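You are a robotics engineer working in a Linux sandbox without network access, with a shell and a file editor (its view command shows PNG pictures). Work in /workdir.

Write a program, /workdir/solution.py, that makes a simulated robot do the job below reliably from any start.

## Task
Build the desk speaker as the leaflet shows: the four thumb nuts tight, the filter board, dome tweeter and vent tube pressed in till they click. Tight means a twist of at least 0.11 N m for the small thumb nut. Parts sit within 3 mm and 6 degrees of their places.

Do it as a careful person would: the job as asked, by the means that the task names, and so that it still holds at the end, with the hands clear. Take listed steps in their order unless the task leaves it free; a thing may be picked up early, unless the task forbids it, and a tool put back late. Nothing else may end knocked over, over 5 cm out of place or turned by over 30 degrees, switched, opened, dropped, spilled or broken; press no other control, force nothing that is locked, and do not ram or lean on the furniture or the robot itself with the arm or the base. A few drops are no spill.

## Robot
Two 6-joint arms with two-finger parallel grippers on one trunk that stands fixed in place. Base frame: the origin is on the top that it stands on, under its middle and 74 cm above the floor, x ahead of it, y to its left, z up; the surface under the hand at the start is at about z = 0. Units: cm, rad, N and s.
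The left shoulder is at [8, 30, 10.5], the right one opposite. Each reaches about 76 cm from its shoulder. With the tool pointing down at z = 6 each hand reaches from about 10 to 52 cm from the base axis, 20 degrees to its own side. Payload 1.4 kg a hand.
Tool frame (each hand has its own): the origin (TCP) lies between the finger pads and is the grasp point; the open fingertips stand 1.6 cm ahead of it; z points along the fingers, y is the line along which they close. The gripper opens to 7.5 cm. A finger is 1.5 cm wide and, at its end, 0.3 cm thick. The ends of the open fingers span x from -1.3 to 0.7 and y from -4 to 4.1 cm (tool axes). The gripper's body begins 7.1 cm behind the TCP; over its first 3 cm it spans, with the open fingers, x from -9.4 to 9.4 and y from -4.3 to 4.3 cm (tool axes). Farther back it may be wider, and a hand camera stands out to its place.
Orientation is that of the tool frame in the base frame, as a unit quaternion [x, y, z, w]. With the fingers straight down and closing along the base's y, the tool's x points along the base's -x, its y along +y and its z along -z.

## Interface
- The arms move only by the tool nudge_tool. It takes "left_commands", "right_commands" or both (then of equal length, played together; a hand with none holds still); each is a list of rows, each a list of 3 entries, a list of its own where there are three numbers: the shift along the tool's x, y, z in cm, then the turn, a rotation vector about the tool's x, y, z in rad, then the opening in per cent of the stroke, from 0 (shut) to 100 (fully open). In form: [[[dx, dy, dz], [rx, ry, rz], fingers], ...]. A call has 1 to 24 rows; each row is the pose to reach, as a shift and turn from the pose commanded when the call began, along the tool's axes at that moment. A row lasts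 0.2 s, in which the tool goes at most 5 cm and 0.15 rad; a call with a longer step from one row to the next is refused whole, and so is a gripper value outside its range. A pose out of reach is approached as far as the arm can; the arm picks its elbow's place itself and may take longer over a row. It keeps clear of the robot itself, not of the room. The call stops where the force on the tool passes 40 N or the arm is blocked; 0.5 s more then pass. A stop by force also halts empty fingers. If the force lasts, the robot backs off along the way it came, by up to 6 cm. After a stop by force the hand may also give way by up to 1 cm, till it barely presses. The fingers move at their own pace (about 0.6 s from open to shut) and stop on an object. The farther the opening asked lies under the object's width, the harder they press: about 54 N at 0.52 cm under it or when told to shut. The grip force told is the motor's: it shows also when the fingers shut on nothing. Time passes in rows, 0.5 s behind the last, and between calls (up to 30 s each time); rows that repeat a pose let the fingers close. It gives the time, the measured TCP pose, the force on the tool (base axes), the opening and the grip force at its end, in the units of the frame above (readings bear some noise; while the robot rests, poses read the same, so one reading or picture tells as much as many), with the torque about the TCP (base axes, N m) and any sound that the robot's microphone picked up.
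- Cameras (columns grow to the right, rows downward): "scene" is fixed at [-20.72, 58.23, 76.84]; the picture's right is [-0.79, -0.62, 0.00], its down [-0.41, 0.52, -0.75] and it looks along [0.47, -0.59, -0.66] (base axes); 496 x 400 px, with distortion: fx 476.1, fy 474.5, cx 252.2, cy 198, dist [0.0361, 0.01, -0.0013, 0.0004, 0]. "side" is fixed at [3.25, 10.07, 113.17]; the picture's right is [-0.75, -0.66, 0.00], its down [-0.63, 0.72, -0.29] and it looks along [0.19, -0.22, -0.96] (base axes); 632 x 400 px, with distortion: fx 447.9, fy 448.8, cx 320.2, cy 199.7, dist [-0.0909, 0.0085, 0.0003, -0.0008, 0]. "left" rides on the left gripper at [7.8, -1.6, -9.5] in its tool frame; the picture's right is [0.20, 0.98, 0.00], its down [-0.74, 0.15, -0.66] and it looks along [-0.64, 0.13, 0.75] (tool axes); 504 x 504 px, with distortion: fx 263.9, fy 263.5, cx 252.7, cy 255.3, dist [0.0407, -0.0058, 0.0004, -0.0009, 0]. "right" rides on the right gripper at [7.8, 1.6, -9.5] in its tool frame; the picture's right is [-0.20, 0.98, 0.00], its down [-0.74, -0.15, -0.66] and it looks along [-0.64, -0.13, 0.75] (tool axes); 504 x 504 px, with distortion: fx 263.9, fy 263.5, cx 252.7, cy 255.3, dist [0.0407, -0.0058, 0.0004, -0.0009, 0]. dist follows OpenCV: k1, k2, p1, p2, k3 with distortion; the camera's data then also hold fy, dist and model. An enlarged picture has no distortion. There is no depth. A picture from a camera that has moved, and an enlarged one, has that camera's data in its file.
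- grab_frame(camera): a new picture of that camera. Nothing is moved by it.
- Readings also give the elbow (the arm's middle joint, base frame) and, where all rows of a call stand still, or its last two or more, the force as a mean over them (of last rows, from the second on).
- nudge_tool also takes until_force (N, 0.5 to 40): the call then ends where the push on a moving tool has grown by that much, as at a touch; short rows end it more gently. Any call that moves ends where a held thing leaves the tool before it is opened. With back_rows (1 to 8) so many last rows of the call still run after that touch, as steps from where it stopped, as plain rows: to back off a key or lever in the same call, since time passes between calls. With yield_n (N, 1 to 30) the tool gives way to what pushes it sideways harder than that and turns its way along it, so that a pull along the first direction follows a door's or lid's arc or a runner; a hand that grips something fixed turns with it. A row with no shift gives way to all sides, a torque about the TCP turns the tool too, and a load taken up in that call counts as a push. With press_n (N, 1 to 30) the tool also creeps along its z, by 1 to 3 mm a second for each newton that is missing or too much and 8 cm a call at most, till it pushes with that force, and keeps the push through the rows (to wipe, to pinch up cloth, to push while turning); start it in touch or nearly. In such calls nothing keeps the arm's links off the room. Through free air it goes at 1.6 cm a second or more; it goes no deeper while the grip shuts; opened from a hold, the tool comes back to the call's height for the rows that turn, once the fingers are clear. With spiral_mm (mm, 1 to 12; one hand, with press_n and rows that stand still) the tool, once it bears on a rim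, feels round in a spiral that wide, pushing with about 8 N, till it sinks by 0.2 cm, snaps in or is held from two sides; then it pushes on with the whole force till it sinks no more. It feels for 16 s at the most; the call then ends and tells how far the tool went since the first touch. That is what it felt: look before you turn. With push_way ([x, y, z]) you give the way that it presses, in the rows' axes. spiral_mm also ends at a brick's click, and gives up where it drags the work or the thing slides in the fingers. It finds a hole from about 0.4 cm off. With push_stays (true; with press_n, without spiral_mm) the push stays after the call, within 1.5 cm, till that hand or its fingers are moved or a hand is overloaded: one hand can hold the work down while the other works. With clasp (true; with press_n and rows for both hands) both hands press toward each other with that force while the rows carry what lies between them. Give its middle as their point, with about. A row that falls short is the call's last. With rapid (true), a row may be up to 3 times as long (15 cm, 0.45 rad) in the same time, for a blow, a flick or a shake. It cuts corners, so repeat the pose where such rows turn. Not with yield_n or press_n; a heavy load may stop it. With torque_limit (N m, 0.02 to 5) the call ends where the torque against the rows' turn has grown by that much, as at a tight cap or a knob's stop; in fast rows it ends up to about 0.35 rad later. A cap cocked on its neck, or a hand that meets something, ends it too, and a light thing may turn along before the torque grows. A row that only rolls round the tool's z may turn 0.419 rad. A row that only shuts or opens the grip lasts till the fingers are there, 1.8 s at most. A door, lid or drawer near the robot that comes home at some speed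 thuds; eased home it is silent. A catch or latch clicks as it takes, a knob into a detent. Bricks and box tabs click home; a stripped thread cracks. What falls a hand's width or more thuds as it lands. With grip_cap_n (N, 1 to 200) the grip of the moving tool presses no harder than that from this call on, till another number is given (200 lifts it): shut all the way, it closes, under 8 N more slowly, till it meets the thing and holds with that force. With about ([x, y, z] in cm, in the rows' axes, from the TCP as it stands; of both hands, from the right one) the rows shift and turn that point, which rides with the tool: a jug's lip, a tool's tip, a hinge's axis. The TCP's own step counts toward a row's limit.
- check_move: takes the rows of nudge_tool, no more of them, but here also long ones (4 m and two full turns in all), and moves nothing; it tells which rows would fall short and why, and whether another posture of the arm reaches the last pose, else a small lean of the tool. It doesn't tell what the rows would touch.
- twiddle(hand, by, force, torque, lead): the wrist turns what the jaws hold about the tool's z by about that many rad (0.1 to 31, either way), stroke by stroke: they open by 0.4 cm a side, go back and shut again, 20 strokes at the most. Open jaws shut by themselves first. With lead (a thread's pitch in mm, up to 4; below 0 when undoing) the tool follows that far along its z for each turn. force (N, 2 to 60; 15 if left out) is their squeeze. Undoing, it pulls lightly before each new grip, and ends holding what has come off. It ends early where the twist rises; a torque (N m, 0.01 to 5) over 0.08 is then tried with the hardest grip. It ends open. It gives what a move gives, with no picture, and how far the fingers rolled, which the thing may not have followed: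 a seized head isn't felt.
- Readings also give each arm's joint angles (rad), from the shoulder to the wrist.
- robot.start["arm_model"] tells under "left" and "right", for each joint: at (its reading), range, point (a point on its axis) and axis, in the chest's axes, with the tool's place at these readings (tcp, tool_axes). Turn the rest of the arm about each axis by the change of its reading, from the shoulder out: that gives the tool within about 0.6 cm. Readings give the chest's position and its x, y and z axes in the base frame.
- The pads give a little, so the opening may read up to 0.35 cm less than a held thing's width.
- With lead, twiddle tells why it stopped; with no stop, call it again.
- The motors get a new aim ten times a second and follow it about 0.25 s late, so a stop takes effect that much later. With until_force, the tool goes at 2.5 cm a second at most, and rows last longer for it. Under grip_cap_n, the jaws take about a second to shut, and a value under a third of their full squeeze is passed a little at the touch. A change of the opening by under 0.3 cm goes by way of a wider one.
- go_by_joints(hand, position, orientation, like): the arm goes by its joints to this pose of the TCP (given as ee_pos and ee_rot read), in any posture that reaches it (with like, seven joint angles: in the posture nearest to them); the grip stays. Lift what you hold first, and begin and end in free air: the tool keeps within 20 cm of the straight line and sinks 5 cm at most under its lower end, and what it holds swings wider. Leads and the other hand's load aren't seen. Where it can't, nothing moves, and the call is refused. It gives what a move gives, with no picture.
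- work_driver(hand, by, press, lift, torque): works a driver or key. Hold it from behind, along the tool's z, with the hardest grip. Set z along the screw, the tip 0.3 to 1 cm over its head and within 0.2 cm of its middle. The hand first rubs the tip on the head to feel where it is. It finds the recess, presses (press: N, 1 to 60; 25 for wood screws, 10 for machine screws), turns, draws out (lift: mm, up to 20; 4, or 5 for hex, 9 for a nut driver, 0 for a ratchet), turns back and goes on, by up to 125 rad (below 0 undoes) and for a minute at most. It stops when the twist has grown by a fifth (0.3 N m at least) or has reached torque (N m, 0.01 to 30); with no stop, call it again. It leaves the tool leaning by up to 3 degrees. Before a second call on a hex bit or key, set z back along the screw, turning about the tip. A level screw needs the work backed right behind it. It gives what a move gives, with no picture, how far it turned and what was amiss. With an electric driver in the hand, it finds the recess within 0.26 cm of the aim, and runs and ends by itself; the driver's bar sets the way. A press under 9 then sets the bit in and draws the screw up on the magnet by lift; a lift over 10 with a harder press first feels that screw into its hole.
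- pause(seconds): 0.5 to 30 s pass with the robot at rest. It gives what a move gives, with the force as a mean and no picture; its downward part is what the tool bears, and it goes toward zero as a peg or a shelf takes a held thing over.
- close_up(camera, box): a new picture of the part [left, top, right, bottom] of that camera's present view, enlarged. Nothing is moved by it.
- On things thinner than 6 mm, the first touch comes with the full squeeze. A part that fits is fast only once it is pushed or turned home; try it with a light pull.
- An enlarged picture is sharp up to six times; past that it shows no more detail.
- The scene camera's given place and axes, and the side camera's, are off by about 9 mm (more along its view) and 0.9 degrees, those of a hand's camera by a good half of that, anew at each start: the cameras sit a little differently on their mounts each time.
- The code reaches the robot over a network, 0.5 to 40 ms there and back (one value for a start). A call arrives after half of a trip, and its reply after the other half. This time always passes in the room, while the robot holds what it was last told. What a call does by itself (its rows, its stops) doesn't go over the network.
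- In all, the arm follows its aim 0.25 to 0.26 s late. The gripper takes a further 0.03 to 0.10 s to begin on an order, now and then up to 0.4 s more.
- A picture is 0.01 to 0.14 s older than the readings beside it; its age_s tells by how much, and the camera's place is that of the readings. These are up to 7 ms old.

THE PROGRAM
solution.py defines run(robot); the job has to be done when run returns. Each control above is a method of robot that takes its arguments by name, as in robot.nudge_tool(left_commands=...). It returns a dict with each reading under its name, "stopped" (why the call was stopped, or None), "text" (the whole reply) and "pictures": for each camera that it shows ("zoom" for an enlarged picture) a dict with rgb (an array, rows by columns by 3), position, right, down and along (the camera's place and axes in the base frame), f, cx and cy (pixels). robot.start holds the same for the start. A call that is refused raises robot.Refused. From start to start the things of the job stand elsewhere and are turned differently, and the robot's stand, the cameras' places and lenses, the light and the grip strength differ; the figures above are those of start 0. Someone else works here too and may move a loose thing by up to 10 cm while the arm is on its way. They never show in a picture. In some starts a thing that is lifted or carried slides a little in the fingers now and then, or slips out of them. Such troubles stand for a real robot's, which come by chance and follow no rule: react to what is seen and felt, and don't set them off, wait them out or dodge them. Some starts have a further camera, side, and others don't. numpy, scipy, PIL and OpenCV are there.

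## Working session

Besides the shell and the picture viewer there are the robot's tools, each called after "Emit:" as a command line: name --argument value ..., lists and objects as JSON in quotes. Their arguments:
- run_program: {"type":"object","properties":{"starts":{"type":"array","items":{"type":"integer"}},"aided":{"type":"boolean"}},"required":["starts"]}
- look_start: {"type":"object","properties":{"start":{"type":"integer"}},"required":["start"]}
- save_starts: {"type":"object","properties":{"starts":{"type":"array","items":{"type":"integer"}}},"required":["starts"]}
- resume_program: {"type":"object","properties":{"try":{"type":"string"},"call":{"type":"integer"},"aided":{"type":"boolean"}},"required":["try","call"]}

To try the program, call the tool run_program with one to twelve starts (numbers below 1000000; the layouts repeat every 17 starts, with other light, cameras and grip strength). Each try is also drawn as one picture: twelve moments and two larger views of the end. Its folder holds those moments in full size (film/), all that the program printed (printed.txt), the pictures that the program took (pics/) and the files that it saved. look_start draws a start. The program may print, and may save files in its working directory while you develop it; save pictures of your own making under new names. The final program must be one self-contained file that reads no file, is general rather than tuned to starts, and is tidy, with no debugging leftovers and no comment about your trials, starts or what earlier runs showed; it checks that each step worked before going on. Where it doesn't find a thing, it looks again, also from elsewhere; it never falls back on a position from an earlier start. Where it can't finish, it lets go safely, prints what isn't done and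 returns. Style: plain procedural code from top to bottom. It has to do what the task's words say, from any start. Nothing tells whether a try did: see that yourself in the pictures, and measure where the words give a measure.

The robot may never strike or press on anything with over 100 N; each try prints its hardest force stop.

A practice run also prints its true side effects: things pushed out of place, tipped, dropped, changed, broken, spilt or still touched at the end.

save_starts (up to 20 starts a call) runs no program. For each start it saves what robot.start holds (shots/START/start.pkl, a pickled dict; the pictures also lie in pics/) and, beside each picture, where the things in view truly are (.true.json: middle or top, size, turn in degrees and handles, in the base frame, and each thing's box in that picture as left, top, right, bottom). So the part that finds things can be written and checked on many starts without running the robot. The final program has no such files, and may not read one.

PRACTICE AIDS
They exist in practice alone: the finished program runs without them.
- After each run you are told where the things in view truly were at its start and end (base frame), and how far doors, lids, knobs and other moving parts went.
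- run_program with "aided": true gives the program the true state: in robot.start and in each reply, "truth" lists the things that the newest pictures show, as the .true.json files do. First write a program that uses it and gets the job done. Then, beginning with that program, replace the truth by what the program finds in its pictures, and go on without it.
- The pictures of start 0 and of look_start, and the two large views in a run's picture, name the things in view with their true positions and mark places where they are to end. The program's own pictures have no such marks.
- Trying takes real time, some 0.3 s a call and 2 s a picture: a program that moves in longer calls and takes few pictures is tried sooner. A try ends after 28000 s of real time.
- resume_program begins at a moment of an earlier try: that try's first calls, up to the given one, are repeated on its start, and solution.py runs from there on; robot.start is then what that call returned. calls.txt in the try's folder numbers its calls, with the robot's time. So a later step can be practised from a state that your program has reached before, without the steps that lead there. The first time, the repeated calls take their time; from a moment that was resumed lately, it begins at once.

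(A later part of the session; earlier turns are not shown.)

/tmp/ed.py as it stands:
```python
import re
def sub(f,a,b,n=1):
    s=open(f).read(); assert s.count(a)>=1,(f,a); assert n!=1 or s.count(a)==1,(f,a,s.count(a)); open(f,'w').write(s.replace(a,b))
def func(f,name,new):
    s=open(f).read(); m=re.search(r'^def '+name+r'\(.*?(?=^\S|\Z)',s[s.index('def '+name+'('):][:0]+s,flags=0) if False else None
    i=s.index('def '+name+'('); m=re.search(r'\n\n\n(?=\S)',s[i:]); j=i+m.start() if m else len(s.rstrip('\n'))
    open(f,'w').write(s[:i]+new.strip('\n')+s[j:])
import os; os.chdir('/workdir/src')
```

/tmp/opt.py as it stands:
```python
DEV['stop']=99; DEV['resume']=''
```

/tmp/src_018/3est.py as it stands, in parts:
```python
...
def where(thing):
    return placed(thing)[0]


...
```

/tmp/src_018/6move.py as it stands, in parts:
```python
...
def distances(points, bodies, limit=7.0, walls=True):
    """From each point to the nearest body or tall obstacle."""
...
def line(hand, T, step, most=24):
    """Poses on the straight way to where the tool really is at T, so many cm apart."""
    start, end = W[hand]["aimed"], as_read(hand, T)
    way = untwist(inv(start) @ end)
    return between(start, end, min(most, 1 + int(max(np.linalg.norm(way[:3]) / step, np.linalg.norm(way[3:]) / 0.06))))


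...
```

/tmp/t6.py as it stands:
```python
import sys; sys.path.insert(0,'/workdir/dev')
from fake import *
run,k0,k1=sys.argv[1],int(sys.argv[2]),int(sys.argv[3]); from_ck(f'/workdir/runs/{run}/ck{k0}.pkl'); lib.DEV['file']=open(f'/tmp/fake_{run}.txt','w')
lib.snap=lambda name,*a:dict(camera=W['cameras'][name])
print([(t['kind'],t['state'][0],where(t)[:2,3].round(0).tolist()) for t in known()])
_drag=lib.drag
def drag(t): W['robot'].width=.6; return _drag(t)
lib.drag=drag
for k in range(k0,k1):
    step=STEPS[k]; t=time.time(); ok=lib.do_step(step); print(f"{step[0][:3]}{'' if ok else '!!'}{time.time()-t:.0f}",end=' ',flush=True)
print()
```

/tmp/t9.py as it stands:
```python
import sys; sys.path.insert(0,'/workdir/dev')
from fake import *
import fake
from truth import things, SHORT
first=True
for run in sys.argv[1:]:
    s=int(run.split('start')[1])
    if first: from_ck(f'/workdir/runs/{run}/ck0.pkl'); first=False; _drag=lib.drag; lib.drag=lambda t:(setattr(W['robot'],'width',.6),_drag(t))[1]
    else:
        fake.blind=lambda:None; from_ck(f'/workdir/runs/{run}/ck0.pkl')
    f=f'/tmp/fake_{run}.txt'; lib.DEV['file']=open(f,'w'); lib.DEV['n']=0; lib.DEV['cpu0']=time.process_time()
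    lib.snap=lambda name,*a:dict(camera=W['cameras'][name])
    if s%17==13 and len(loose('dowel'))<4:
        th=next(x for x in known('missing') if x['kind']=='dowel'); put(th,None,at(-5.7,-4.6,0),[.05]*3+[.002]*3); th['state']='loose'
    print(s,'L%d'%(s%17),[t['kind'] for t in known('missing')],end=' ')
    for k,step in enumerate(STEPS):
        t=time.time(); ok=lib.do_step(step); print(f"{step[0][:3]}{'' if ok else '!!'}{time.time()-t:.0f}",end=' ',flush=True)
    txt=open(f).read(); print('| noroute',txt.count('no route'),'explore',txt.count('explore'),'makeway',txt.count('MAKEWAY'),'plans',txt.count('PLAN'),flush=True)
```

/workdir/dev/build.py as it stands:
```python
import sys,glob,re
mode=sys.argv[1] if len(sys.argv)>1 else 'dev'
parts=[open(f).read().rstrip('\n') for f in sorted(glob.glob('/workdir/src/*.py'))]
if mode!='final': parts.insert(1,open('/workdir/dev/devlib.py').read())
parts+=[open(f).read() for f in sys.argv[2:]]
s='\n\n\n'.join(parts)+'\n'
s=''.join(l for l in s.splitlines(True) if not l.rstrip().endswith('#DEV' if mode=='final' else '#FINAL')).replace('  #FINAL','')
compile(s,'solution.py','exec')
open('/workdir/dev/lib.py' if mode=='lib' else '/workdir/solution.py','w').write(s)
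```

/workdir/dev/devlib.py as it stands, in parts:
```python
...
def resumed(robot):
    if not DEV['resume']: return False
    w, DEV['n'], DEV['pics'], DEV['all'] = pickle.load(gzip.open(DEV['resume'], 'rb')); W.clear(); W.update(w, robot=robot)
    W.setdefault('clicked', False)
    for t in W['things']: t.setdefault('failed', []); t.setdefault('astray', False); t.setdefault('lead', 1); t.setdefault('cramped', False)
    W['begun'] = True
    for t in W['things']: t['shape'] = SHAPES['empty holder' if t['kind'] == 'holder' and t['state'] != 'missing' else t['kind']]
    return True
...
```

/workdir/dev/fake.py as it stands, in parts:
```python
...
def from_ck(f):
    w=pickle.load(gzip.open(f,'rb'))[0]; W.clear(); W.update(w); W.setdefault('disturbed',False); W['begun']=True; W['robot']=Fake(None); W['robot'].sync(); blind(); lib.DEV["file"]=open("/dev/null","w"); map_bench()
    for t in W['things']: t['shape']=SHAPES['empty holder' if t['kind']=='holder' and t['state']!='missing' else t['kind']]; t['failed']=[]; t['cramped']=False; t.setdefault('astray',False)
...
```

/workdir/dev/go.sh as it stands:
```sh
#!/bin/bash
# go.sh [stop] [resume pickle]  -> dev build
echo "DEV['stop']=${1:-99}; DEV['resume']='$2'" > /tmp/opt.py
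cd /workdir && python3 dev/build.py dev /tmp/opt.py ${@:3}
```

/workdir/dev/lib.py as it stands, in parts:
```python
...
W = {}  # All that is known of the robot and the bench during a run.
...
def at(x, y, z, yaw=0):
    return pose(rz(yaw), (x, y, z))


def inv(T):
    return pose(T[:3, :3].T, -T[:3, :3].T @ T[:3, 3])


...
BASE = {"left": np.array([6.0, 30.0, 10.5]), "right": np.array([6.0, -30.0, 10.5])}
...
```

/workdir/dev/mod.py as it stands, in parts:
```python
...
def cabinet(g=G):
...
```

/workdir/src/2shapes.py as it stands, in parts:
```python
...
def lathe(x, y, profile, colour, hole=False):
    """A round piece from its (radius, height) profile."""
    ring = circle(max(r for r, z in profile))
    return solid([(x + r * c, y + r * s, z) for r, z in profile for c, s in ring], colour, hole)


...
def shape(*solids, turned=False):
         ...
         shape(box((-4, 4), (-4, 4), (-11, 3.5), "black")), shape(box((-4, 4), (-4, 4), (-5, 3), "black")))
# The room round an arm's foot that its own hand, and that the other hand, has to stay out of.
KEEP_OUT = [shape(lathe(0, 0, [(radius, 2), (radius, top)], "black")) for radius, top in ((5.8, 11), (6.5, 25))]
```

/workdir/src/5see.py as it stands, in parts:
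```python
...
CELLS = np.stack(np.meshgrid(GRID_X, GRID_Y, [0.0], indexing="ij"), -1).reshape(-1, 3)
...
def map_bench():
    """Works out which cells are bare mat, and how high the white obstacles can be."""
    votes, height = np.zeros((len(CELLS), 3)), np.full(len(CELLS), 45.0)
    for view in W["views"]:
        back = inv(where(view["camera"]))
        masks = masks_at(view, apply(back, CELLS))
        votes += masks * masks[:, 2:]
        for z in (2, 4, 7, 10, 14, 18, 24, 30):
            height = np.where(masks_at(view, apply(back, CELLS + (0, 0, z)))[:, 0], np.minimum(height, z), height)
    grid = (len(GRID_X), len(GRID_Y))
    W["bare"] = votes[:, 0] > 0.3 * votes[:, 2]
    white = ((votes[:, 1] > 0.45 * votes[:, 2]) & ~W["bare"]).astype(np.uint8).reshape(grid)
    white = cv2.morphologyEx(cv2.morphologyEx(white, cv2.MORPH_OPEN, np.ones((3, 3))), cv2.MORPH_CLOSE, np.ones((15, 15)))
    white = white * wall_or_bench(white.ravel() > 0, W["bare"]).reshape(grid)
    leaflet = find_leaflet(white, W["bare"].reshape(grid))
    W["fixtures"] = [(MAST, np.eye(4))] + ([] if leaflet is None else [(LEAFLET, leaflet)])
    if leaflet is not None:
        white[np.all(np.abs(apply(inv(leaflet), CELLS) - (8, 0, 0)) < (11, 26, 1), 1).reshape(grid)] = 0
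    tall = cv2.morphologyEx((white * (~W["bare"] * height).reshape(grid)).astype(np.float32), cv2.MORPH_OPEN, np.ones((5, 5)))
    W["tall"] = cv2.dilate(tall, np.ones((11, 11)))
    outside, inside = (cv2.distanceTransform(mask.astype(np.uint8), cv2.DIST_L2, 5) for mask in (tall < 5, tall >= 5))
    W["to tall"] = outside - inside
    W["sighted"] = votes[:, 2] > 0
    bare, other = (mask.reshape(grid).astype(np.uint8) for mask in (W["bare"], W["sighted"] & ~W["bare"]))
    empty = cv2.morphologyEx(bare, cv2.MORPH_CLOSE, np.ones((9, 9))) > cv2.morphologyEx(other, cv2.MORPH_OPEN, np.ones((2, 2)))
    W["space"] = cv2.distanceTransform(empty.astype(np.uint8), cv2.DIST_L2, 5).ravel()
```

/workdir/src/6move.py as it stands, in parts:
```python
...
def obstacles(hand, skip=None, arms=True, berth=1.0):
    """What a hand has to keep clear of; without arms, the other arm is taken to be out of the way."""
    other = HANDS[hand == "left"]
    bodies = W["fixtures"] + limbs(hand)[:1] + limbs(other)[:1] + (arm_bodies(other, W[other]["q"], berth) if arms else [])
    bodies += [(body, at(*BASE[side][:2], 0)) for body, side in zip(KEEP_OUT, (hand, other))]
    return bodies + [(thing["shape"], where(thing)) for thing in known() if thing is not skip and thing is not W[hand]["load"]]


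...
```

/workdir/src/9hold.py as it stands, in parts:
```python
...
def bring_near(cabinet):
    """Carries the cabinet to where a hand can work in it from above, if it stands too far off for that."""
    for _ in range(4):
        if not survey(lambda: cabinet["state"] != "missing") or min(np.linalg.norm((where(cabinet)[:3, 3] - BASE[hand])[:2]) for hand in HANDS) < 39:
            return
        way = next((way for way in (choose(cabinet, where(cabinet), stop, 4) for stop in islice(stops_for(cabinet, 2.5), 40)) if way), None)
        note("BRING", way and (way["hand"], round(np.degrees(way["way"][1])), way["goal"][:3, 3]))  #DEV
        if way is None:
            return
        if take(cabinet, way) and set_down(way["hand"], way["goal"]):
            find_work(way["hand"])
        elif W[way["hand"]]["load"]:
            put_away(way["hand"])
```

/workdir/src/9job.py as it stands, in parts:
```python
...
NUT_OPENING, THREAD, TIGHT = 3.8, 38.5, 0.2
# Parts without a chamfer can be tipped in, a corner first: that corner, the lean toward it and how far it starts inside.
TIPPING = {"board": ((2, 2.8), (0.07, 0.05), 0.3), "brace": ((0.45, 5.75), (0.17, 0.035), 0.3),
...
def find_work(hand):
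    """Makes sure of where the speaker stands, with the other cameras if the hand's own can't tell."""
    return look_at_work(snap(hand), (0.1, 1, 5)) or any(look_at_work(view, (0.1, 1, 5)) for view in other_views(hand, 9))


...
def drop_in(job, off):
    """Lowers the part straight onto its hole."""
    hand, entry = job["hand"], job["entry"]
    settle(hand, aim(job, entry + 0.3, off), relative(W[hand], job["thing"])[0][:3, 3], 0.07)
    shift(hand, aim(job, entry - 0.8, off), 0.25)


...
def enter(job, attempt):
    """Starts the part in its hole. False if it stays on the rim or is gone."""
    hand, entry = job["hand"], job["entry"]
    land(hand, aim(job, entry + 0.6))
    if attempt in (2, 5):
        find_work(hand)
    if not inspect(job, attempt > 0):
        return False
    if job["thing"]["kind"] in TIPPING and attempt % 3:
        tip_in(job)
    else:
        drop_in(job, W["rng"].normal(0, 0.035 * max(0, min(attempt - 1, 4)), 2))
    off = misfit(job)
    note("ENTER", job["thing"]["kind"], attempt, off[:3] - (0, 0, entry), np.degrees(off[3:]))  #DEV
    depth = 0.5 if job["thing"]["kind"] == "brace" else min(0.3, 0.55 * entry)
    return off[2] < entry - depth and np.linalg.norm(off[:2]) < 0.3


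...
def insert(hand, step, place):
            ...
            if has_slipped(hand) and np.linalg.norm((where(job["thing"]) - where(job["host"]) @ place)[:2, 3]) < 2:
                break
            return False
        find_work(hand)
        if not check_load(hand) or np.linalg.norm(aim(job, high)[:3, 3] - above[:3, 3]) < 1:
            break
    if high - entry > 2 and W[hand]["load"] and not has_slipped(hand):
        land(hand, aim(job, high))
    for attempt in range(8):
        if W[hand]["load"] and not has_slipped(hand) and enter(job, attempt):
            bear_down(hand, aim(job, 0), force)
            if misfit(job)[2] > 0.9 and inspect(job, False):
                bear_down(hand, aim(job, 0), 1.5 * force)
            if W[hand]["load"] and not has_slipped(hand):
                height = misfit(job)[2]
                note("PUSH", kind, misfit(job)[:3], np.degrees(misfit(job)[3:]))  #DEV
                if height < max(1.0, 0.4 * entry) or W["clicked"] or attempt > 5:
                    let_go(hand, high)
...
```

```bash
cd /workdir; cat > /tmp/e2.py <<'E'
exec(open('/tmp/ed.py').read())
sub('2shapes.py','''# The room round an arm's foot that its own hand, and that the other hand, has to stay out of.
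KEEP_OUT = [shape(lathe(0, 0, [(radius, 2), (radius, top)], "black")) for radius, top in ((5.8, 11), (6.5, 25))]''',
'''# The room that a hand has to stay out of: round its own arm's foot, round the other arm's and round the mast's.
KEEP_OUT = [shape(lathe(0, 0, profile, "black")) for profile in ([(5.8, 2), (5.8, 11)], [(6.5, 2), (6.5, 25)], [(5.6, 0), (5.6, 6), (4.9, 10.5)])]''')
sub('6move.py','''[(body, at(*BASE[side][:2], 0)) for body, side in zip(KEEP_OUT, (hand, other))]''','''[(body, at(*foot[:2], 0)) for body, foot in zip(KEEP_OUT, (BASE[hand], BASE[other], (0, 0)))]''')
sub('9job.py','''# Parts without a chamfer''','''# Where to feel for a hole, attempt by attempt: ahead of the fingers and along their closing line.
FEELING = [(0, 0), (0, 0), (0.16, 0), (-0.16, 0), (0.08, 0.14), (-0.08, -0.14), (0.08, -0.14), (-0.08, 0.14)]
# Parts without a chamfer''')
sub('9job.py','''        drop_in(job, W["rng"].normal(0, 0.035 * max(0, min(attempt - 1, 4)), 2))
''','''        x, y = (inv(where(job["host"]) @ job["place"]) @ where(W[hand]))[:2, 1]
        drop_in(job, np.array([[-y, x], [x, y]]) @ FEELING[attempt])
''')
sub('9job.py','for attempt in range(8):\n        if W[hand]["load"]','for attempt in range(len(FEELING)):\n        if W[hand]["load"]')
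sub('9hold.py','''            find_work(way["hand"])
''','''            find_work(way["hand"])
            W["vacated"] |= distances(CELLS + (0, 0, 0.5), [(cabinet["shape"], cabinet["origin"])], 3.0, False) < 2
            map_bench()
''')
sub('5see.py','W["bare"] = votes[:, 0] > 0.3 * votes[:, 2]','W["bare"] = (votes[:, 0] > 0.3 * votes[:, 2]) | W["vacated"]')
sub('../dev/fake.py',"W.setdefault('disturbed',False);","W.setdefault('disturbed',False); W.setdefault('vacated',np.zeros(len(CELLS),bool));")
sub('../dev/devlib.py',"W.setdefault('clicked', False)","W.setdefault('clicked', False); W.setdefault('vacated', np.zeros(len(CELLS), bool))")
E
python3 /tmp/e2.py; cat src/3est.py
```

```text
# ---------------------------------------------------------------- one Kalman filter for the arms' faults and the things' poses

ARM_STATES = 72
SLACK, OFFSET, SAG, PLAY, MOUNT = (np.arange(42 + 6 * k, 48 + 6 * k) for k in range(5))
SLACK_SPREAD = np.array([0.04] * 3 + [0.0018] * 3)
ARM_SPREAD = np.r_[[0.2] * 3, [0.012] * 3, np.tile([0.1] * 3 + [0.006] * 3, 6), SLACK_SPREAD,
                   [0.045] * 6, [0.01] * 6, [0.003] * 6, 0.35, 0.35, 0.7, [0.007] * 3]
FIT_NOISE = np.diag(np.square([0.012] * 3 + [0.0012] * 3))
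LINK_MASSES = np.array([0, 0.6, 1.0, 0.6, 0.5, 0.9])


def true_chain(hand, q):
    """Where the arm's frames really are at these joint readings, and how their errors depend on the arm's states."""
    frames = chain(hand, q)
    centres = (frames[1:-1, :3, 3] + frames[2:, :3, 3]) / 2
    E = np.eye(48, ARM_STATES)
    for k, frame in enumerate(frames[1:-1]):
        lever, axis = LINK_MASSES[k:] @ (centres[k:] - frame[:3, 3]), frame[:3, :3] @ AXES[k]
        torque = (axis[1] * lever[0] - axis[0] * lever[1]) / 40
        E[6 * k + 9:6 * k + 12, [OFFSET[k], SAG[k], PLAY[k]]] = np.outer(AXES[k], (SIGN[hand][k], torque, W[hand]["play"][k]))
    return chain(hand, q, (E @ W["x"][W[hand]["states"]]).reshape(8, 6)), E


def true_tool(hand, q):
    """Where the tool really is at these joint readings, and how that depends on the state."""
    frames, E = true_chain(hand, q)
    back, J = inv(frames[-1]), np.zeros((6, len(W["x"])))
    J[:, W[hand]["states"]] = np.hstack([adjoint(back @ frame) for frame in frames]) @ E
    return frames[-1], J


def readings_for(hand, T):
    """The joint readings at which the tool really is at this pose."""
    aim = T
    for _ in range(4):
        q = joint_angles(hand, aim) - W["x"][W[hand]["states"][OFFSET]]
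        aim = aim @ inv(true_chain(hand, q)[0][-1]) @ T
    return q


def placed(thing):
    """Pose of a hand, camera or thing in the base frame, and how that depends on the state."""
    if thing is None:
        return np.eye(4), np.zeros((6, len(W["x"])))
    if "q" in thing:
        return true_tool(thing["hand"], thing["q"])
    (T, J), slot = placed(thing["on"]), thing["slot"]
    offset = thing["T"] @ twist(W["x"][slot])
    J = adjoint(inv(offset)) @ J
    J[:, slot] += np.eye(6)
    return T @ offset, J


def where(thing):
    return placed(thing)[0]


def relative(viewer, thing):
    """Pose of a thing as seen from another, how that depends on the state, and its covariance."""
    (V, by_viewer), (T, by_thing) = placed(viewer), placed(thing)
    J = by_thing - adjoint(inv(T) @ V) @ by_viewer
    return inv(V) @ T, J, J @ W["P"] @ J.T + FIT_NOISE


def put(thing, on, T, spread):
    """Forgets a thing's pose and starts from this one, given in the frame of what it is on."""
    if "slot" not in thing:
        thing["slot"] = np.arange(6) + len(W["x"])
        W["x"], W["P"] = np.pad(W["x"], (0, 6)), np.pad(W["P"], (0, 6))
    slot = thing["slot"]
    W["x"][slot], W["P"][slot], W["P"][:, slot] = 0, 0, 0
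    thing.update(on=on, T=T)
    loosen(thing, spread)


def loosen(thing, spread):
    W["P"][np.ix_(thing["slot"], thing["slot"])] += np.diag(np.square(spread)) if np.ndim(spread) == 1 else spread


def fuse(camera, thing, T, information):
    """Iterated update with a fitted pose and the information of its edges."""
    x, P = W["x"], W["P"]
    for _ in range(3):
        expected, J, S = relative(camera, thing)
        W["x"] = x + P @ J.T @ np.linalg.solve(S, untwist(inv(expected) @ T) + J @ (W["x"] - x))
    P = P - P @ J.T @ np.linalg.solve(np.eye(6) + information @ S, information) @ J @ P
    W["P"] = (P + P.T) / 2


def read_arms(reply):
    for hand in HANDS:
        arm = W[hand]
        q = np.delete(np.array(reply[hand + "_joint angles"], float), 2)
        frames = chain(hand, q)
        J = np.array([np.cross(s * frame[:3, :3] @ axis, frames[-1, :3, 3] - frame[:3, 3]) for frame, axis, s in zip(frames[1:], AXES, SIGN[hand])])
        q = q + J @ np.linalg.solve(J.T @ J + 100 * np.eye(3), reply[hand + "_ee_pos"] - frames[-1, :3, 3])
        moved, slack = q - arm.get("q", q), arm["states"][SLACK]
        kept = np.exp(-np.linalg.norm(moved) / 0.4)
        W["x"][slack] *= kept
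        W["P"][slack] *= kept
        W["P"][:, slack] *= kept
        W["P"][slack, slack] += (1 - kept ** 2) * SLACK_SPREAD ** 2
        gap = reply[hand + "_finger_gap"]
        arm.update(q=q, play=np.clip(arm["play"] + moved * SIGN[hand] / 0.004, -1, 1), gap=gap)
        if abs(gap - arm.get("drawn", -1)) > 0.01:
            arm.update(shape=gripper_shape(hand, gap), drawn=gap)


def begin(robot):
    W.clear()
    W.update(robot=robot, x=np.zeros(2 * ARM_STATES), P=np.diag(np.tile(ARM_SPREAD, 2) ** 2), rng=np.random.default_rng(0),
             working=None, begun=False, clicked=False, disturbed=False, views=[], unseen=np.ones(len(CELLS)), cameras={})
    for k, hand in enumerate(HANDS):
        W[hand] = dict(hand=hand, kind="gripper", states=np.arange(ARM_STATES) + k * ARM_STATES, play=np.zeros(6), opening=7.5, load=None)
        W["cameras"][hand] = dict(name=hand, on=W[hand], T=camera_mount(hand), slot=W[hand]["states"][MOUNT])
    for name, picture in robot.start["pictures"].items():
        if name not in HANDS:
            W["cameras"][name] = dict(name=name)
            axes = np.array([picture["right"], picture["down"], picture["along"]]).T
            put(W["cameras"][name], None, twist(untwist(pose(axes, picture["position"]))), [0.6, 0.6, 1.2, 0.012, 0.012, 0.012])
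        W["cameras"][name].update(balance=np.array([4.8, 0, 0]), trust=1e-4, focal=picture["f"], centre=(picture["cx"], picture["cy"]),
                                  size=np.array(picture["rgb"].shape[1::-1]))
    W["things"] = [unfound(kind) for kind in PARTS]
    call("pause", seconds=0.5)
    for hand in HANDS:
        W[hand]["aimed"] = chain(hand, W[hand]["q"])[-1]
```

```bash
cd /workdir; python3 - <<'E'
exec(open('/tmp/ed.py').read())
sub('3est.py','''views=[], unseen=np.ones(len(CELLS)), cameras={})''','''views=[], cameras={},
             unseen=np.ones(len(CELLS)), vacated=np.zeros(len(CELLS), bool))''')
E
python3 dev/build.py lib; (timeout 280 python3 /tmp/t9.py 018_start121 & (timeout 100 python3 /tmp/t6.py 018_start115 6 7;  timeout 100 python3 /tmp/t6.py 018_start116 6 7) | grep -v "^\[(" ; wait) | cut -c1-300; grep -h "PLAN\|no route" /tmp/fake_018_start115.txt /tmp/fake_018_start116.txt /tmp/fake_018_start121.txt| head -50
```

```text
121 L2 [] boa6 rin6 bra0 dow1 dow2 dow1 dow1 baf2 dri3 nut2 nut2 dow18 
dow6 
nut1 nut2 tub0 twe2 | noroute 0 explore 6 makeway 4 plans 21
[4] PLAN dowel ('right', 0, 40, 4, False, 1.97) 
[18] PLAN dowel ('left', 0, 8, 20, True, 0.77) 
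[0] PLAN dowel None 
[0] PLAN dowel ('left', 0, 90, 0, False, 2.99) cramped
[12] PLAN dowel ('left', 0, 64, 0, True, 2.64) 
[14] PLAN board ('left', 0, 16, 12, False, 1.53) 
[26] PLAN board ('left', 1, 0, 12, True, 0.95) 
[54] PLAN ring ('right', 0, -16, 0, False, 1.14) 
[67] PLAN ring ('left', 0, 0, 14, True, 0.66) 
[81] PLAN brace ('left', 0, 0, 0, True, 0.76) 
[93] PLAN dowel ('left', 0, 0, 20, True, 0.37) 
[106] PLAN dowel ('right', 0, 40, 9, True, 1.95) 
[119] PLAN dowel ('left', 0, 16, 20, True, 0.98) 
[132] PLAN dowel ('left', 0, 24, 20, True, 0.99) 
[145] PLAN baffle ('right', 2, 24, 12, False, 2.21) 
[157] PLAN baffle ('left', 1, 8, 0, True, 1.8) 
[171] PLAN driver None 
[181] PLAN driver ('left', 0, 36, 23, True, 1.69) 
[194] PLAN nut ('left', 0, 0, 21, True, 0.38) 
[222] PLAN nut ('left', 0, 0, 19, True, 0.4) 
[257] PLAN nut ('left', 0, 24, 20, True, 0.97) 
[286] PLAN nut ('left', 0, 32, 21, True, 1.41) 
[314] PLAN tube ('left', 0, 24, 22, True, 1.07) 
[326] PLAN tweeter None 
[336] PLAN tweeter ('right', 0, 36, 0, False, 1.32) 
[347] PLAN tweeter ('left', 0, 0, 14, True, 0.6) 
```

```bash
cd /workdir; dev/go.sh; rm -rf /tmp/src_019; cp -r src /tmp/src_019; grep -c "x_drop\|TEST-" solution.py; df -h /workdir | tail -1
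```

```text
0
/dev/vda        252G  6.1G   76G   8% /
```

Emit:
run_program --starts '[138,132,122,123,124,126,127,128,129,131,133,136]'

```text
start 138: the program ran to its end; ended at 1406 s after 735 calls; force stops 0; side effects: none; picture: runs/019_start138/film.png
truly, at the start (base frame, cm): desk speaker cabinet middle [48.5, 15.0, 3.6], turned -72.0 degrees; damping ring middle [14.2, -22.1, 1.1], turned -116.0 degrees; window brace middle [29.5, 0.0, 3.6], turned -180.0 degrees; front baffle middle [65.6, -12.6, 2.0], turned -178.0 degrees; bass driver middle [75.5, 7.5, 3.5], turned 177.0 degrees; filter board middle [1.8, -14.6, 1.3], turned 146.0 degrees; small thumb nut middle [14.2, 3.2, 0.7], turned 126.0 degrees; small thumb nut middle [34.2, -15.0, 0.7], turned -163.0 degrees; small thumb nut middle [24.3, 10.9, 0.7], turned 104.0 degrees; small thumb nut middle [43.8, -16.7, 0.7], turned 66.0 degrees; dome tweeter middle [81.4, -26.4, 1.4], turned -70.0 degrees; bass vent tube middle [49.4, -2.6, 2.3], turned -136.0 degrees
truly, at the end (base frame, cm): desk speaker cabinet middle [30.3, 26.8, 3.6], turned 89.0 degrees; walnut dowel middle [24.7, 37.2, 6.9], turned 33.0 degrees; walnut dowel middle [36.3, 37.0, 6.9], turned -80.0 degrees; front baffle middle [30.3, 26.8, 8.5], turned 89.0 degrees; bass driver middle [30.2, 22.2, 7.9], turned -91.0 degrees; filter board middle [30.4, 33.0, 2.5], turned 89.0 degrees; small thumb nut middle [26.9, 19.0, 9.5], turned 114.0 degrees; small thumb nut middle [33.6, 25.5, 9.5], turned -151.0 degrees; small thumb nut middle [33.5, 18.8, 9.5], turned 96.0 degrees; small thumb nut middle [27.0, 25.6, 9.5], turned 36.0 degrees; dome tweeter middle [27.8, 33.1, 8.0], turned 94.0 degrees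; bass vent tube middle [33.9, 32.9, 7.1], turned -92.0 degrees
The speaker is built.

start 132: the program ran to its end; ended at 2135 s after 1065 calls; force stops 9, the hardest at 44 N; side effects: none; picture: runs/019_start132/film.png
truly, at the start (base frame, cm): desk speaker cabinet middle [47.0, -12.4, 3.6], turned 1.0 degrees; damping ring middle [6.5, -10.2, 1.1], turned 40.0 degrees; window brace middle [24.5, -5.0, 3.6], turned -180.0 degrees; walnut dowel middle [48.6, 2.6, 1.5], turned 142.0 degrees; walnut dowel middle [26.7, 13.7, 1.5], turned -84.0 degrees; walnut dowel middle [-5.7, -4.6, 1.5], turned 29.0 degrees; walnut dowel middle [35.1, -23.6, 1.5], turned 78.0 degrees; front baffle middle [73.7, -18.0, 2.5], turned -180.0 degrees; bass driver middle [55.7, 15.4, 3.5], turned -154.0 degrees; filter board middle [26.9, -20.1, 1.3], turned 177.0 degrees; small thumb nut middle [-1.2, -25.6, 0.7], turned -175.0 degrees; small thumb nut middle [30.5, 3.1, 0.7], turned -65.0 degrees; small thumb nut middle [31.1, -7.5, 0.7], turned 156.0 degrees; small thumb nut middle [10.8, 8.8, 0.7], turned 86.0 degrees; dome tweeter middle [70.4, -5.6, 1.4], turned 103.0 degrees; bass vent tube middle [20.3, -19.1, 2.3], turned -163.0 degrees
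truly, at the end (base frame, cm): desk speaker cabinet middle [47.9, -12.0, 3.6], turned 0.0 degrees; damping ring middle [43.2, -11.9, 2.3], turned -131.0 degrees; window brace middle [49.7, -12.0, 4.2], turned 180.0 degrees; walnut dowel middle [37.5, -17.8, 6.9], turned 127.0 degrees; walnut dowel middle [37.6, -6.1, 6.9], turned -114.0 degrees; walnut dowel middle [58.1, -17.9, 6.9], turned -16.0 degrees; walnut dowel middle [39.8, -19.6, 0.4], turned 86.0 degrees; front baffle middle [73.9, -17.2, 2.5], turned 175.0 degrees; bass driver middle [55.7, 15.4, 3.5], turned -154.0 degrees; filter board middle [29.6, -15.1, 1.3], turned 171.0 degrees; small thumb nut middle [-1.2, -25.6, 0.7], turned -175.0 degrees; small thumb nut middle [30.5, 3.1, 0.7], turned -65.0 degrees; small thumb nut middle [31.1, -7.5, 0.7], turned 156.0 degrees; small thumb nut middle [10.8, 8.8, 0.7], turned 86.0 degrees; dome tweeter middle [70.4, -5.6, 1.4], turned 103.0 degrees; bass vent tube middle [20.3, -19.1, 2.3], turned -163.0 degrees
Not done: baffle, driver, nut, nut, nut, nut, tube, tweeter.

start 122: the program ran to its end; ended at 986 s after 498 calls; force stops 0; side effects: none; picture: runs/019_start122/film.png
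truly, at the start (base frame, cm): desk speaker cabinet middle [16.0, -3.7, 3.6], turned 78.0 degrees; damping ring middle [44.5, -46.1, 1.1], turned -172.0 degrees; window brace middle [30.0, -20.5, 3.6], turned -90.0 degrees; walnut dowel middle [44.0, -12.2, 1.5], turned 20.0 degrees; walnut dowel middle [37.3, -12.9, 1.5], turned -56.0 degrees; walnut dowel middle [29.9, 10.7, 1.5], turned 64.0 degrees; walnut dowel middle [41.2, -14.1, 1.5], turned 101.0 degrees; front baffle middle [43.0, 28.7, 2.5], turned -90.0 degrees; bass driver middle [17.2, 18.8, 3.5], turned -108.0 degrees; filter board middle [45.7, -27.9, 1.3], turned -76.0 degrees; small thumb nut middle [44.1, -40.5, 0.7], turned 162.0 degrees; small thumb nut middle [31.1, -37.1, 0.7], turned 29.0 degrees; small thumb nut middle [25.1, -43.8, 0.7], turned 62.0 degrees; small thumb nut middle [31.2, -7.8, 0.7], turned -4.0 degrees; dome tweeter middle [24.0, 34.3, 1.4], turned 14.0 degrees; bass vent tube middle [45.9, -3.6, 2.3], turned 136.0 degrees
truly, at the end (base frame, cm): desk speaker cabinet middle [16.0, -3.7, 3.6], turned 77.0 degrees; walnut dowel middle [12.6, 7.7, 6.9], turned 88.0 degrees; walnut dowel middle [8.1, -12.4, 6.9], turned 89.0 degrees; walnut dowel middle [23.9, 5.1, 6.9], turned 133.0 degrees; front baffle middle [16.0, -3.7, 8.5], turned 77.0 degrees; bass driver middle [15.0, -8.1, 7.9], turned 167.0 degrees; filter board middle [17.3, 2.4, 2.5], turned 77.0 degrees; small thumb nut middle [12.5, -4.2, 9.5], turned 129.0 degrees; small thumb nut middle [11.0, -10.6, 9.5], turned 71.0 degrees; small thumb nut middle [18.9, -5.7, 9.5], turned 111.0 degrees; small thumb nut middle [17.5, -12.1, 9.5], turned -39.0 degrees; dome tweeter middle [14.7, 3.0, 8.0], turned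 -90.0 degrees; bass vent tube middle [20.7, 1.6, 7.1], turned -178.0 degrees
The speaker is built.

start 123: the program ran to its end; ended at 954 s after 503 calls; force stops 0; side effects: none; picture: runs/019_start123/film.png
truly, at the start (base frame, cm): desk speaker cabinet middle [33.7, 24.2, 3.6], turned -92.0 degrees; damping ring middle [53.9, -15.7, 1.1], turned -1.0 degrees; window brace middle [35.0, 4.5, 3.6], turned -90.0 degrees; walnut dowel middle [38.6, -16.7, 1.5], turned 134.0 degrees; walnut dowel middle [41.2, -9.9, 1.5], turned 11.0 degrees; walnut dowel middle [43.4, 32.5, 1.5], turned -178.0 degrees; walnut dowel middle [47.3, -5.1, 1.5], turned 8.0 degrees; front baffle middle [53.5, 59.7, 2.5], turned -131.0 degrees; bass driver middle [25.5, 46.7, 3.5], turned -85.0 degrees; filter board middle [19.3, 18.5, 1.3], turned 82.0 degrees; small thumb nut middle [27.5, -22.0, 0.7], turned 65.0 degrees; small thumb nut middle [20.7, 11.1, 0.7], turned 172.0 degrees; small thumb nut middle [23.6, 2.2, 0.7], turned 79.0 degrees; small thumb nut middle [46.9, 8.1, 0.7], turned -89.0 degrees; dome tweeter middle [13.6, 46.7, 1.4], turned 12.0 degrees; bass vent tube middle [26.3, 8.7, 2.3], turned -95.0 degrees
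truly, at the end (base frame, cm): desk speaker cabinet middle [33.7, 24.2, 3.6], turned -92.0 degrees; window brace middle [33.6, 22.4, 4.2], turned -92.0 degrees; walnut dowel middle [39.0, 13.7, 6.9], turned 166.0 degrees; walnut dowel middle [27.5, 14.2, 6.9], turned 31.0 degrees; front baffle middle [33.6, 24.2, 8.5], turned -93.0 degrees; bass driver middle [33.8, 28.8, 7.9], turned -92.0 degrees; filter board middle [33.4, 18.0, 2.5], turned -92.0 degrees; small thumb nut middle [37.0, 25.4, 9.5], turned 60.0 degrees; small thumb nut middle [30.7, 32.3, 9.5], turned -160.0 degrees; small thumb nut middle [30.4, 25.6, 9.5], turned 69.0 degrees; small thumb nut middle [37.3, 32.0, 9.5], turned -54.0 degrees; dome tweeter middle [36.1, 17.9, 8.0], turned -65.0 degrees; bass vent tube middle [30.0, 18.2, 7.1], turned -81.0 degrees
The speaker is built.

start 124: the program ran to its end; ended at 1201 s after 625 calls; force stops 0; side effects: none; picture: runs/019_start124/film.png
truly, at the start (base frame, cm): desk speaker cabinet middle [24.6, 1.9, 3.6], turned -82.0 degrees; damping ring middle [47.9, -5.8, 1.1], turned 54.0 degrees; window brace middle [35.0, -15.5, 3.6], turned -90.0 degrees; walnut dowel middle [41.3, -37.1, 1.5], turned -48.0 degrees; walnut dowel middle [20.9, -28.3, 1.5], turned 52.0 degrees; walnut dowel middle [49.3, -44.0, 1.5], turned -19.0 degrees; front baffle middle [48.0, 33.7, 2.5], turned -90.0 degrees; bass driver middle [21.0, 30.3, 3.5], turned 113.0 degrees; filter board middle [40.5, 10.3, 1.3], turned -25.0 degrees; small thumb nut middle [46.4, -22.8, 0.7], turned -124.0 degrees; small thumb nut middle [42.3, -29.4, 0.7], turned -22.0 degrees; small thumb nut middle [59.4, -25.7, 0.7], turned -86.0 degrees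; small thumb nut middle [25.9, -37.7, 0.7], turned 57.0 degrees; dome tweeter middle [24.4, 44.1, 1.4], turned -87.0 degrees; bass vent tube middle [49.7, -30.3, 2.3], turned 25.0 degrees; leaflet middle [66.4, 4.0, 13.3], turned -90.0 degrees
truly, at the end (base frame, cm): desk speaker cabinet middle [24.6, 1.9, 3.6], turned -82.0 degrees; walnut dowel middle [20.4, -9.2, 6.9], turned 19.0 degrees; walnut dowel middle [31.8, -7.5, 6.9], turned 42.0 degrees; front baffle middle [24.6, 1.9, 8.5], turned -82.0 degrees; bass driver middle [24.0, 6.5, 7.9], turned 8.0 degrees; small thumb nut middle [20.3, 9.3, 9.5], turned -111.0 degrees; small thumb nut middle [26.9, 10.2, 9.5], turned -7.0 degrees; small thumb nut middle [27.8, 3.6, 9.5], turned -79.0 degrees; small thumb nut middle [21.2, 2.7, 9.5], turned 91.0 degrees; dome tweeter middle [28.2, -3.9, 8.0], turned 177.0 degrees; bass vent tube middle [22.1, -4.7, 7.1], turned 78.0 degrees
The speaker is built.

start 126: the program ran to its end; ended at 1027 s after 537 calls; force stops 0; side effects: none; picture: runs/019_start126/film.png
truly, at the start (base frame, cm): desk speaker cabinet middle [22.9, -4.9, 3.6], turned -8.0 degrees; damping ring middle [51.9, -47.6, 1.1], turned 33.0 degrees; window brace middle [35.0, -25.5, 3.6], turned -90.0 degrees; walnut dowel middle [20.8, -22.2, 1.5], turned 123.0 degrees; walnut dowel middle [26.3, -20.0, 1.5], turned -28.0 degrees; walnut dowel middle [36.9, -45.1, 1.5], turned 72.0 degrees; walnut dowel middle [41.4, -19.4, 1.5], turned -148.0 degrees; front baffle middle [48.0, 23.7, 2.5], turned -90.0 degrees; bass driver middle [30.1, 14.3, 3.5], turned -101.0 degrees; filter board middle [60.6, -42.1, 1.3], turned -109.0 degrees; small thumb nut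 middle [39.4, -39.7, 0.7], turned 153.0 degrees; small thumb nut middle [53.3, -18.6, 0.7], turned 27.0 degrees; small thumb nut middle [33.0, -40.9, 0.7], turned 87.0 degrees; small thumb nut middle [41.0, -11.3, 0.7], turned 49.0 degrees; dome tweeter middle [30.0, 30.1, 1.4], turned -73.0 degrees; bass vent tube middle [48.4, -35.5, 2.3], turned 17.0 degrees
truly, at the end (base frame, cm): desk speaker cabinet middle [22.9, -4.9, 3.6], turned -8.0 degrees; walnut dowel middle [33.9, -0.7, 6.9], turned 137.0 degrees; walnut dowel middle [32.2, -12.2, 6.9], turned -133.0 degrees; front baffle middle [22.9, -4.9, 8.5], turned -9.0 degrees; bass driver middle [18.4, -4.2, 7.9], turned -99.0 degrees; filter board middle [29.0, -5.8, 2.5], turned -8.0 degrees; small thumb nut middle [22.2, -1.4, 9.5], turned 175.0 degrees; small thumb nut middle [15.6, -0.4, 9.5], turned 39.0 degrees; small thumb nut middle [21.1, -8.0, 9.5], turned 121.0 degrees; small thumb nut middle [14.6, -7.0, 9.5], turned 26.0 degrees; dome tweeter middle [29.5, -3.2, 8.0], turned -127.0 degrees; bass vent tube middle [28.5, -9.2, 7.1], turned 67.0 degrees
The speaker is built.

start 127: the program ran to its end; ended at 994 s after 511 calls; force stops 0; side effects: none; picture: runs/019_start127/film.png
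truly, at the start (base frame, cm): desk speaker cabinet middle [33.5, 24.0, 3.6], turned -90.0 degrees; damping ring middle [49.2, -1.0, 1.1], turned -13.0 degrees; window brace middle [35.0, 4.5, 3.6], turned -90.0 degrees; walnut dowel middle [17.4, 16.6, 1.5], turned -9.0 degrees; walnut dowel middle [22.0, 20.5, 1.5], turned 79.0 degrees; walnut dowel middle [27.6, -16.0, 1.5], turned 100.0 degrees; walnut dowel middle [18.7, 11.6, 1.5], turned -94.0 degrees; front baffle middle [49.9, 61.8, 2.5], turned 63.0 degrees; bass driver middle [15.0, 43.9, 3.5], turned 90.0 degrees; filter board middle [50.4, -17.3, 1.3], turned -113.0 degrees; small thumb nut middle [47.1, -11.7, 0.7], turned -93.0 degrees; small thumb nut middle [24.1, -6.9, 0.7], turned -39.0 degrees; small thumb nut middle [23.7, 7.9, 0.7], turned 139.0 degrees; small thumb nut middle [27.1, -22.6, 0.7], turned 116.0 degrees; dome tweeter middle [48.4, 23.7, 1.4], turned 134.0 degrees; bass vent tube middle [49.2, 37.2, 2.3], turned -36.0 degrees
truly, at the end (base frame, cm): desk speaker cabinet middle [33.5, 24.0, 3.6], turned -90.0 degrees; walnut dowel middle [39.3, 34.3, 6.9], turned 34.0 degrees; walnut dowel middle [39.2, 13.7, 6.9], turned 123.0 degrees; walnut dowel middle [27.6, 13.7, 7.0], turned -57.0 degrees; front baffle middle [33.4, 24.1, 8.5], turned -90.0 degrees; bass driver middle [33.5, 28.7, 7.9], turned 0.0 degrees; filter board middle [33.5, 17.8, 2.5], turned -90.0 degrees; small thumb nut middle [36.8, 25.3, 9.5], turned -120.0 degrees; small thumb nut middle [36.8, 31.9, 9.5], turned -24.0 degrees; small thumb nut middle [30.2, 32.0, 9.5], turned 136.0 degrees; small thumb nut middle [30.1, 25.4, 9.5], turned 134.0 degrees; dome tweeter middle [36.1, 17.8, 8.0], turned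 103.0 degrees; bass vent tube middle [30.0, 17.9, 7.1], turned -81.0 degrees
The speaker is built.

start 128: the program ran to its end; ended at 1113 s after 572 calls; force stops 0; side effects: none; picture: runs/019_start128/film.png
truly, at the start (base frame, cm): desk speaker cabinet middle [19.0, 20.4, 3.6], turned -128.0 degrees; damping ring middle [2.4, -16.1, 1.1], turned -146.0 degrees; window brace middle [17.3, -3.9, 3.6], turned -135.0 degrees; walnut dowel middle [15.2, -14.9, 1.5], turned -114.0 degrees; walnut dowel middle [6.5, -3.4, 1.5], turned 27.0 degrees; walnut dowel middle [29.1, -5.7, 1.5], turned -28.0 degrees; walnut dowel middle [26.6, 13.2, 1.5], turned -25.0 degrees; front baffle middle [67.1, 22.8, 2.5], turned -34.0 degrees; bass driver middle [34.9, 34.9, 3.5], turned 32.0 degrees; filter board middle [34.2, 11.1, 1.3], turned -48.0 degrees; small thumb nut middle [35.3, -7.3, 0.7], turned 30.0 degrees; small thumb nut middle [19.5, -21.7, 0.7], turned -50.0 degrees; small thumb nut middle [28.0, -15.3, 0.7], turned -78.0 degrees; small thumb nut middle [18.0, -26.0, 0.7], turned -176.0 degrees; dome tweeter middle [58.7, 39.8, 1.4], turned 147.0 degrees; bass vent tube middle [42.5, -0.1, 2.3], turned -144.0 degrees
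truly, at the end (base frame, cm): desk speaker cabinet middle [18.9, 20.4, 3.6], turned -129.0 degrees; walnut dowel middle [17.0, 8.7, 6.9], turned -117.0 degrees; walnut dowel middle [8.0, 16.0, 6.9], turned 18.0 degrees; front baffle middle [19.0, 20.4, 8.5], turned -129.0 degrees; bass driver middle [21.9, 24.1, 7.9], turned -39.0 degrees; filter board middle [15.1, 15.5, 2.5], turned -129.0 degrees; small thumb nut middle [21.3, 28.7, 9.5], turned 114.0 degrees; small thumb nut middle [17.2, 23.5, 9.5], turned -16.0 degrees; small thumb nut middle [26.5, 24.5, 9.5], turned -92.0 degrees; small thumb nut middle [22.4, 19.3, 9.5], turned -161.0 degrees; dome tweeter middle [17.2, 13.9, 8.0], turned 62.0 degrees; bass vent tube middle [12.4, 17.7, 7.1], turned -125.0 degrees; leaflet middle [52.1, -11.0, 13.3], turned -137.0 degrees
The speaker is built.

start 129: the program ran to its end; ended at 1043 s after 544 calls; force stops 0; side effects: none; picture: runs/019_start129/film.png
truly, at the start (base frame, cm): desk speaker cabinet middle [34.2, 14.1, 3.6], turned 1.0 degrees; damping ring middle [48.1, -3.4, 1.1], turned -157.0 degrees; window brace middle [35.0, 4.5, 3.6], turned -90.0 degrees; walnut dowel middle [18.5, 9.4, 1.5], turned -111.0 degrees; walnut dowel middle [50.1, 2.1, 1.5], turned 85.0 degrees; walnut dowel middle [32.4, 27.1, 1.5], turned -14.0 degrees; walnut dowel middle [47.9, 14.2, 1.5], turned 150.0 degrees; front baffle middle [50.7, 59.4, 2.5], turned -78.0 degrees; bass driver middle [28.9, 46.8, 3.5], turned 129.0 degrees; filter board middle [45.6, -20.4, 1.3], turned -121.0 degrees; small thumb nut middle [37.1, -14.8, 0.7], turned 115.0 degrees; small thumb nut middle [54.3, -11.9, 0.7], turned -126.0 degrees; small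 thumb nut middle [24.4, -7.9, 0.7], turned 85.0 degrees; small thumb nut middle [14.5, 17.1, 0.7], turned -107.0 degrees; dome tweeter middle [44.6, 27.7, 1.4], turned -145.0 degrees; bass vent tube middle [27.9, 26.9, 2.3], turned 78.0 degrees
truly, at the end (base frame, cm): desk speaker cabinet middle [34.2, 14.1, 3.6], turned 0.0 degrees; walnut dowel middle [44.5, 20.0, 6.9], turned 79.0 degrees; walnut dowel middle [44.6, 8.4, 6.9], turned 124.0 degrees; front baffle middle [34.3, 14.1, 8.5], turned 0.0 degrees; bass driver middle [29.7, 14.1, 7.9], turned 90.0 degrees; filter board middle [40.4, 14.2, 2.5], turned 1.0 degrees; small thumb nut middle [33.0, 10.8, 9.5], turned 88.0 degrees; small thumb nut middle [33.0, 17.4, 9.5], turned -133.0 degrees; small thumb nut middle [26.4, 17.4, 9.5], turned 67.0 degrees; small thumb nut middle [26.4, 10.8, 9.5], turned -94.0 degrees; dome tweeter middle [40.5, 16.8, 8.0], turned -160.0 degrees; bass vent tube middle [40.5, 10.7, 7.1], turned 63.0 degrees
The speaker is built.

start 131: the program ran to its end; ended at 963 s after 510 calls; force stops 0; side effects: none; picture: runs/019_start131/film.png
truly, at the start (base frame, cm): desk speaker cabinet middle [28.6, 19.6, 3.6], turned -100.0 degrees; damping ring middle [50.0, 0.0, 1.1], turned -129.0 degrees; window brace middle [35.0, 4.5, 3.6], turned -90.0 degrees; walnut dowel middle [59.7, 1.5, 1.5], turned 141.0 degrees; walnut dowel middle [15.3, 8.6, 1.5], turned 60.0 degrees; walnut dowel middle [45.7, 16.3, 1.5], turned -113.0 degrees; walnut dowel middle [52.6, 28.7, 1.5], turned 24.0 degrees; front baffle middle [49.4, 61.6, 2.5], turned -104.0 degrees; bass driver middle [15.4, 42.6, 3.5], turned 87.0 degrees; filter board middle [49.7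, -20.5, 1.3], turned 133.0 degrees; small thumb nut middle [50.9, 6.8, 0.7], turned -156.0 degrees; small thumb nut middle [53.1, -6.4, 0.7], turned 82.0 degrees; small thumb nut middle [23.3, -2.5, 0.7], turned 54.0 degrees; small thumb nut middle [27.3, -13.7, 0.7], turned -134.0 degrees; dome tweeter middle [21.0, 63.8, 1.4], turned 118.0 degrees; bass vent tube middle [43.2, 24.0, 2.3], turned 113.0 degrees
truly, at the end (base frame, cm): desk speaker cabinet middle [28.6, 19.6, 3.6], turned -100.0 degrees; walnut dowel middle [32.5, 8.4, 6.9], turned 135.0 degrees; walnut dowel middle [21.1, 10.5, 6.9], turned -44.0 degrees; front baffle middle [28.6, 19.6, 8.5], turned -100.0 degrees; bass driver middle [29.4, 24.1, 7.9], turned -11.0 degrees; filter board middle [27.5, 13.5, 2.5], turned -100.0 degrees; small thumb nut middle [33.3, 26.8, 9.5], turned 176.0 degrees; small thumb nut middle [32.1, 20.3, 9.5], turned 55.0 degrees; small thumb nut middle [26.8, 28.0, 9.5], turned 49.0 degrees; small thumb nut middle [25.6, 21.5, 9.5], turned -140.0 degrees; dome tweeter middle [30.1, 13.0, 8.0], turned 16.0 degrees; bass vent tube middle [24.1, 14.1, 7.1], turned 87.0 degrees
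The speaker is built.

start 133: the program ran to its end; ended at 997 s after 520 calls; force stops 0; side effects: none; picture: runs/019_start133/film.png
truly, at the start (base frame, cm): desk speaker cabinet middle [31.1, 26.1, 3.6], turned 5.0 degrees; damping ring middle [32.7, 12.6, 1.1], turned -145.0 degrees; window brace middle [35.0, 4.5, 3.6], turned -90.0 degrees; walnut dowel middle [58.2, -18.0, 1.5], turned 103.0 degrees; walnut dowel middle [41.0, 13.3, 1.5], turned 176.0 degrees; walnut dowel middle [33.2, -19.6, 1.5], turned 119.0 degrees; walnut dowel middle [22.6, 11.9, 1.5], turned -18.0 degrees; front baffle middle [40.8, 66.2, 2.2], turned -88.0 degrees; bass driver middle [39.1, 45.9, 3.5], turned -75.0 degrees; filter board middle [46.4, 11.3, 1.3], turned 71.0 degrees; small thumb nut middle [57.6, -0.9, 0.7], turned 139.0 degrees; small thumb nut middle [15.8, 20.0, 0.7], turned 86.0 degrees; small thumb nut middle [36.1, -9.5, 0.7], turned -108.0 degrees; small thumb nut middle [23.8, 8.5, 0.7], turned 68.0 degrees; dome tweeter middle [14.8, 48.3, 1.4], turned -125.0 degrees; bass vent tube middle [47.7, 19.8, 2.3], turned 69.0 degrees
truly, at the end (base frame, cm): desk speaker cabinet middle [31.1, 26.1, 3.6], turned 5.0 degrees; walnut dowel middle [40.9, 32.7, 6.9], turned -142.0 degrees; walnut dowel middle [41.8, 21.2, 6.9], turned 174.0 degrees; front baffle middle [31.1, 26.1, 8.5], turned 5.0 degrees; bass driver middle [26.5, 25.8, 7.9], turned -86.0 degrees; filter board middle [37.2, 26.6, 2.5], turned 5.0 degrees; small thumb nut middle [29.6, 29.3, 9.5], turned -175.0 degrees; small thumb nut middle [23.5, 22.2, 9.5], turned 136.0 degrees; small thumb nut middle [30.1, 22.7, 9.5], turned -131.0 degrees; small thumb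 nut middle [22.9, 28.8, 9.5], turned 63.0 degrees; dome tweeter middle [37.1, 29.3, 8.0], turned 179.0 degrees; bass vent tube middle [37.5, 23.2, 7.1], turned 60.0 degrees
The speaker is built.

start 136: the program ran to its end; ended at 363 s after 225 calls; force stops 0; side effects: none; picture: runs/019_start136/film.png
truly, at the start (base frame, cm): desk speaker cabinet middle [18.9, -12.8, 3.6], turned 95.0 degrees; damping ring middle [54.1, -47.3, 1.1], turned 64.0 degrees; window brace middle [35.0, -25.5, 3.6], turned -90.0 degrees; walnut dowel middle [52.7, -24.6, 1.5], turned 3.0 degrees; walnut dowel middle [43.4, -36.2, 1.5], turned 70.0 degrees; walnut dowel middle [23.9, -30.2, 1.5], turned -117.0 degrees; walnut dowel middle [26.3, -33.6, 1.5], turned -37.0 degrees; front baffle middle [28.8, 31.6, 1.9], turned -177.0 degrees; bass driver middle [25.0, 7.4, 3.5], turned -175.0 degrees; filter board middle [46.1, -18.4, 1.3], turned -16.0 degrees; small thumb nut middle [29.8, -4.4, 0.7], turned 56.0 degrees; small thumb nut middle [50.8, -34.2, 0.7], turned -95.0 degrees; small thumb nut middle [19.3, -39.5, 0.7], turned -120.0 degrees; small thumb nut middle [47.5, -44.2, 0.7], turned -127.0 degrees; dome tweeter middle [46.0, -0.6, 1.4], turned 160.0 degrees; bass vent tube middle [47.3, -8.6, 2.3], turned 12.0 degrees
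truly, at the end (base frame, cm): desk speaker cabinet middle [18.9, -12.8, 3.6], turned 95.0 degrees; damping ring middle [19.4, -17.3, 2.3], turned 84.0 degrees; window brace middle [18.7, -11.0, 4.2], turned -85.0 degrees; walnut dowel middle [23.7, -2.0, 6.9], turned 53.0 degrees; walnut dowel middle [12.1, -3.1, 6.9], turned 165.0 degrees; walnut dowel middle [25.6, -22.5, 6.9], turned -66.0 degrees; walnut dowel middle [14.1, -23.6, 6.9], turned -17.0 degrees; front baffle middle [28.5, 31.4, 1.3], turned -175.0 degrees; bass driver middle [25.0, 7.4, 3.5], turned -175.0 degrees; filter board middle [18.3, -6.6, 2.5], turned 95.0 degrees; small thumb nut middle [29.8, -4.4, 0.7], turned 56.0 degrees; small thumb nut middle [50.8, -34.2, 0.7], turned -95.0 degrees; small thumb nut middle [19.3, -39.5, 0.7], turned -120.0 degrees; small thumb nut middle [47.5, -44.2, 0.7], turned -127.0 degrees; dome tweeter middle [46.0, -0.6, 1.4], turned 160.0 degrees; bass vent tube middle [47.3, -8.6, 2.3], turned 12.0 degrees
Not done: baffle, driver, nut, nut, nut, nut, tube, tweeter.
```

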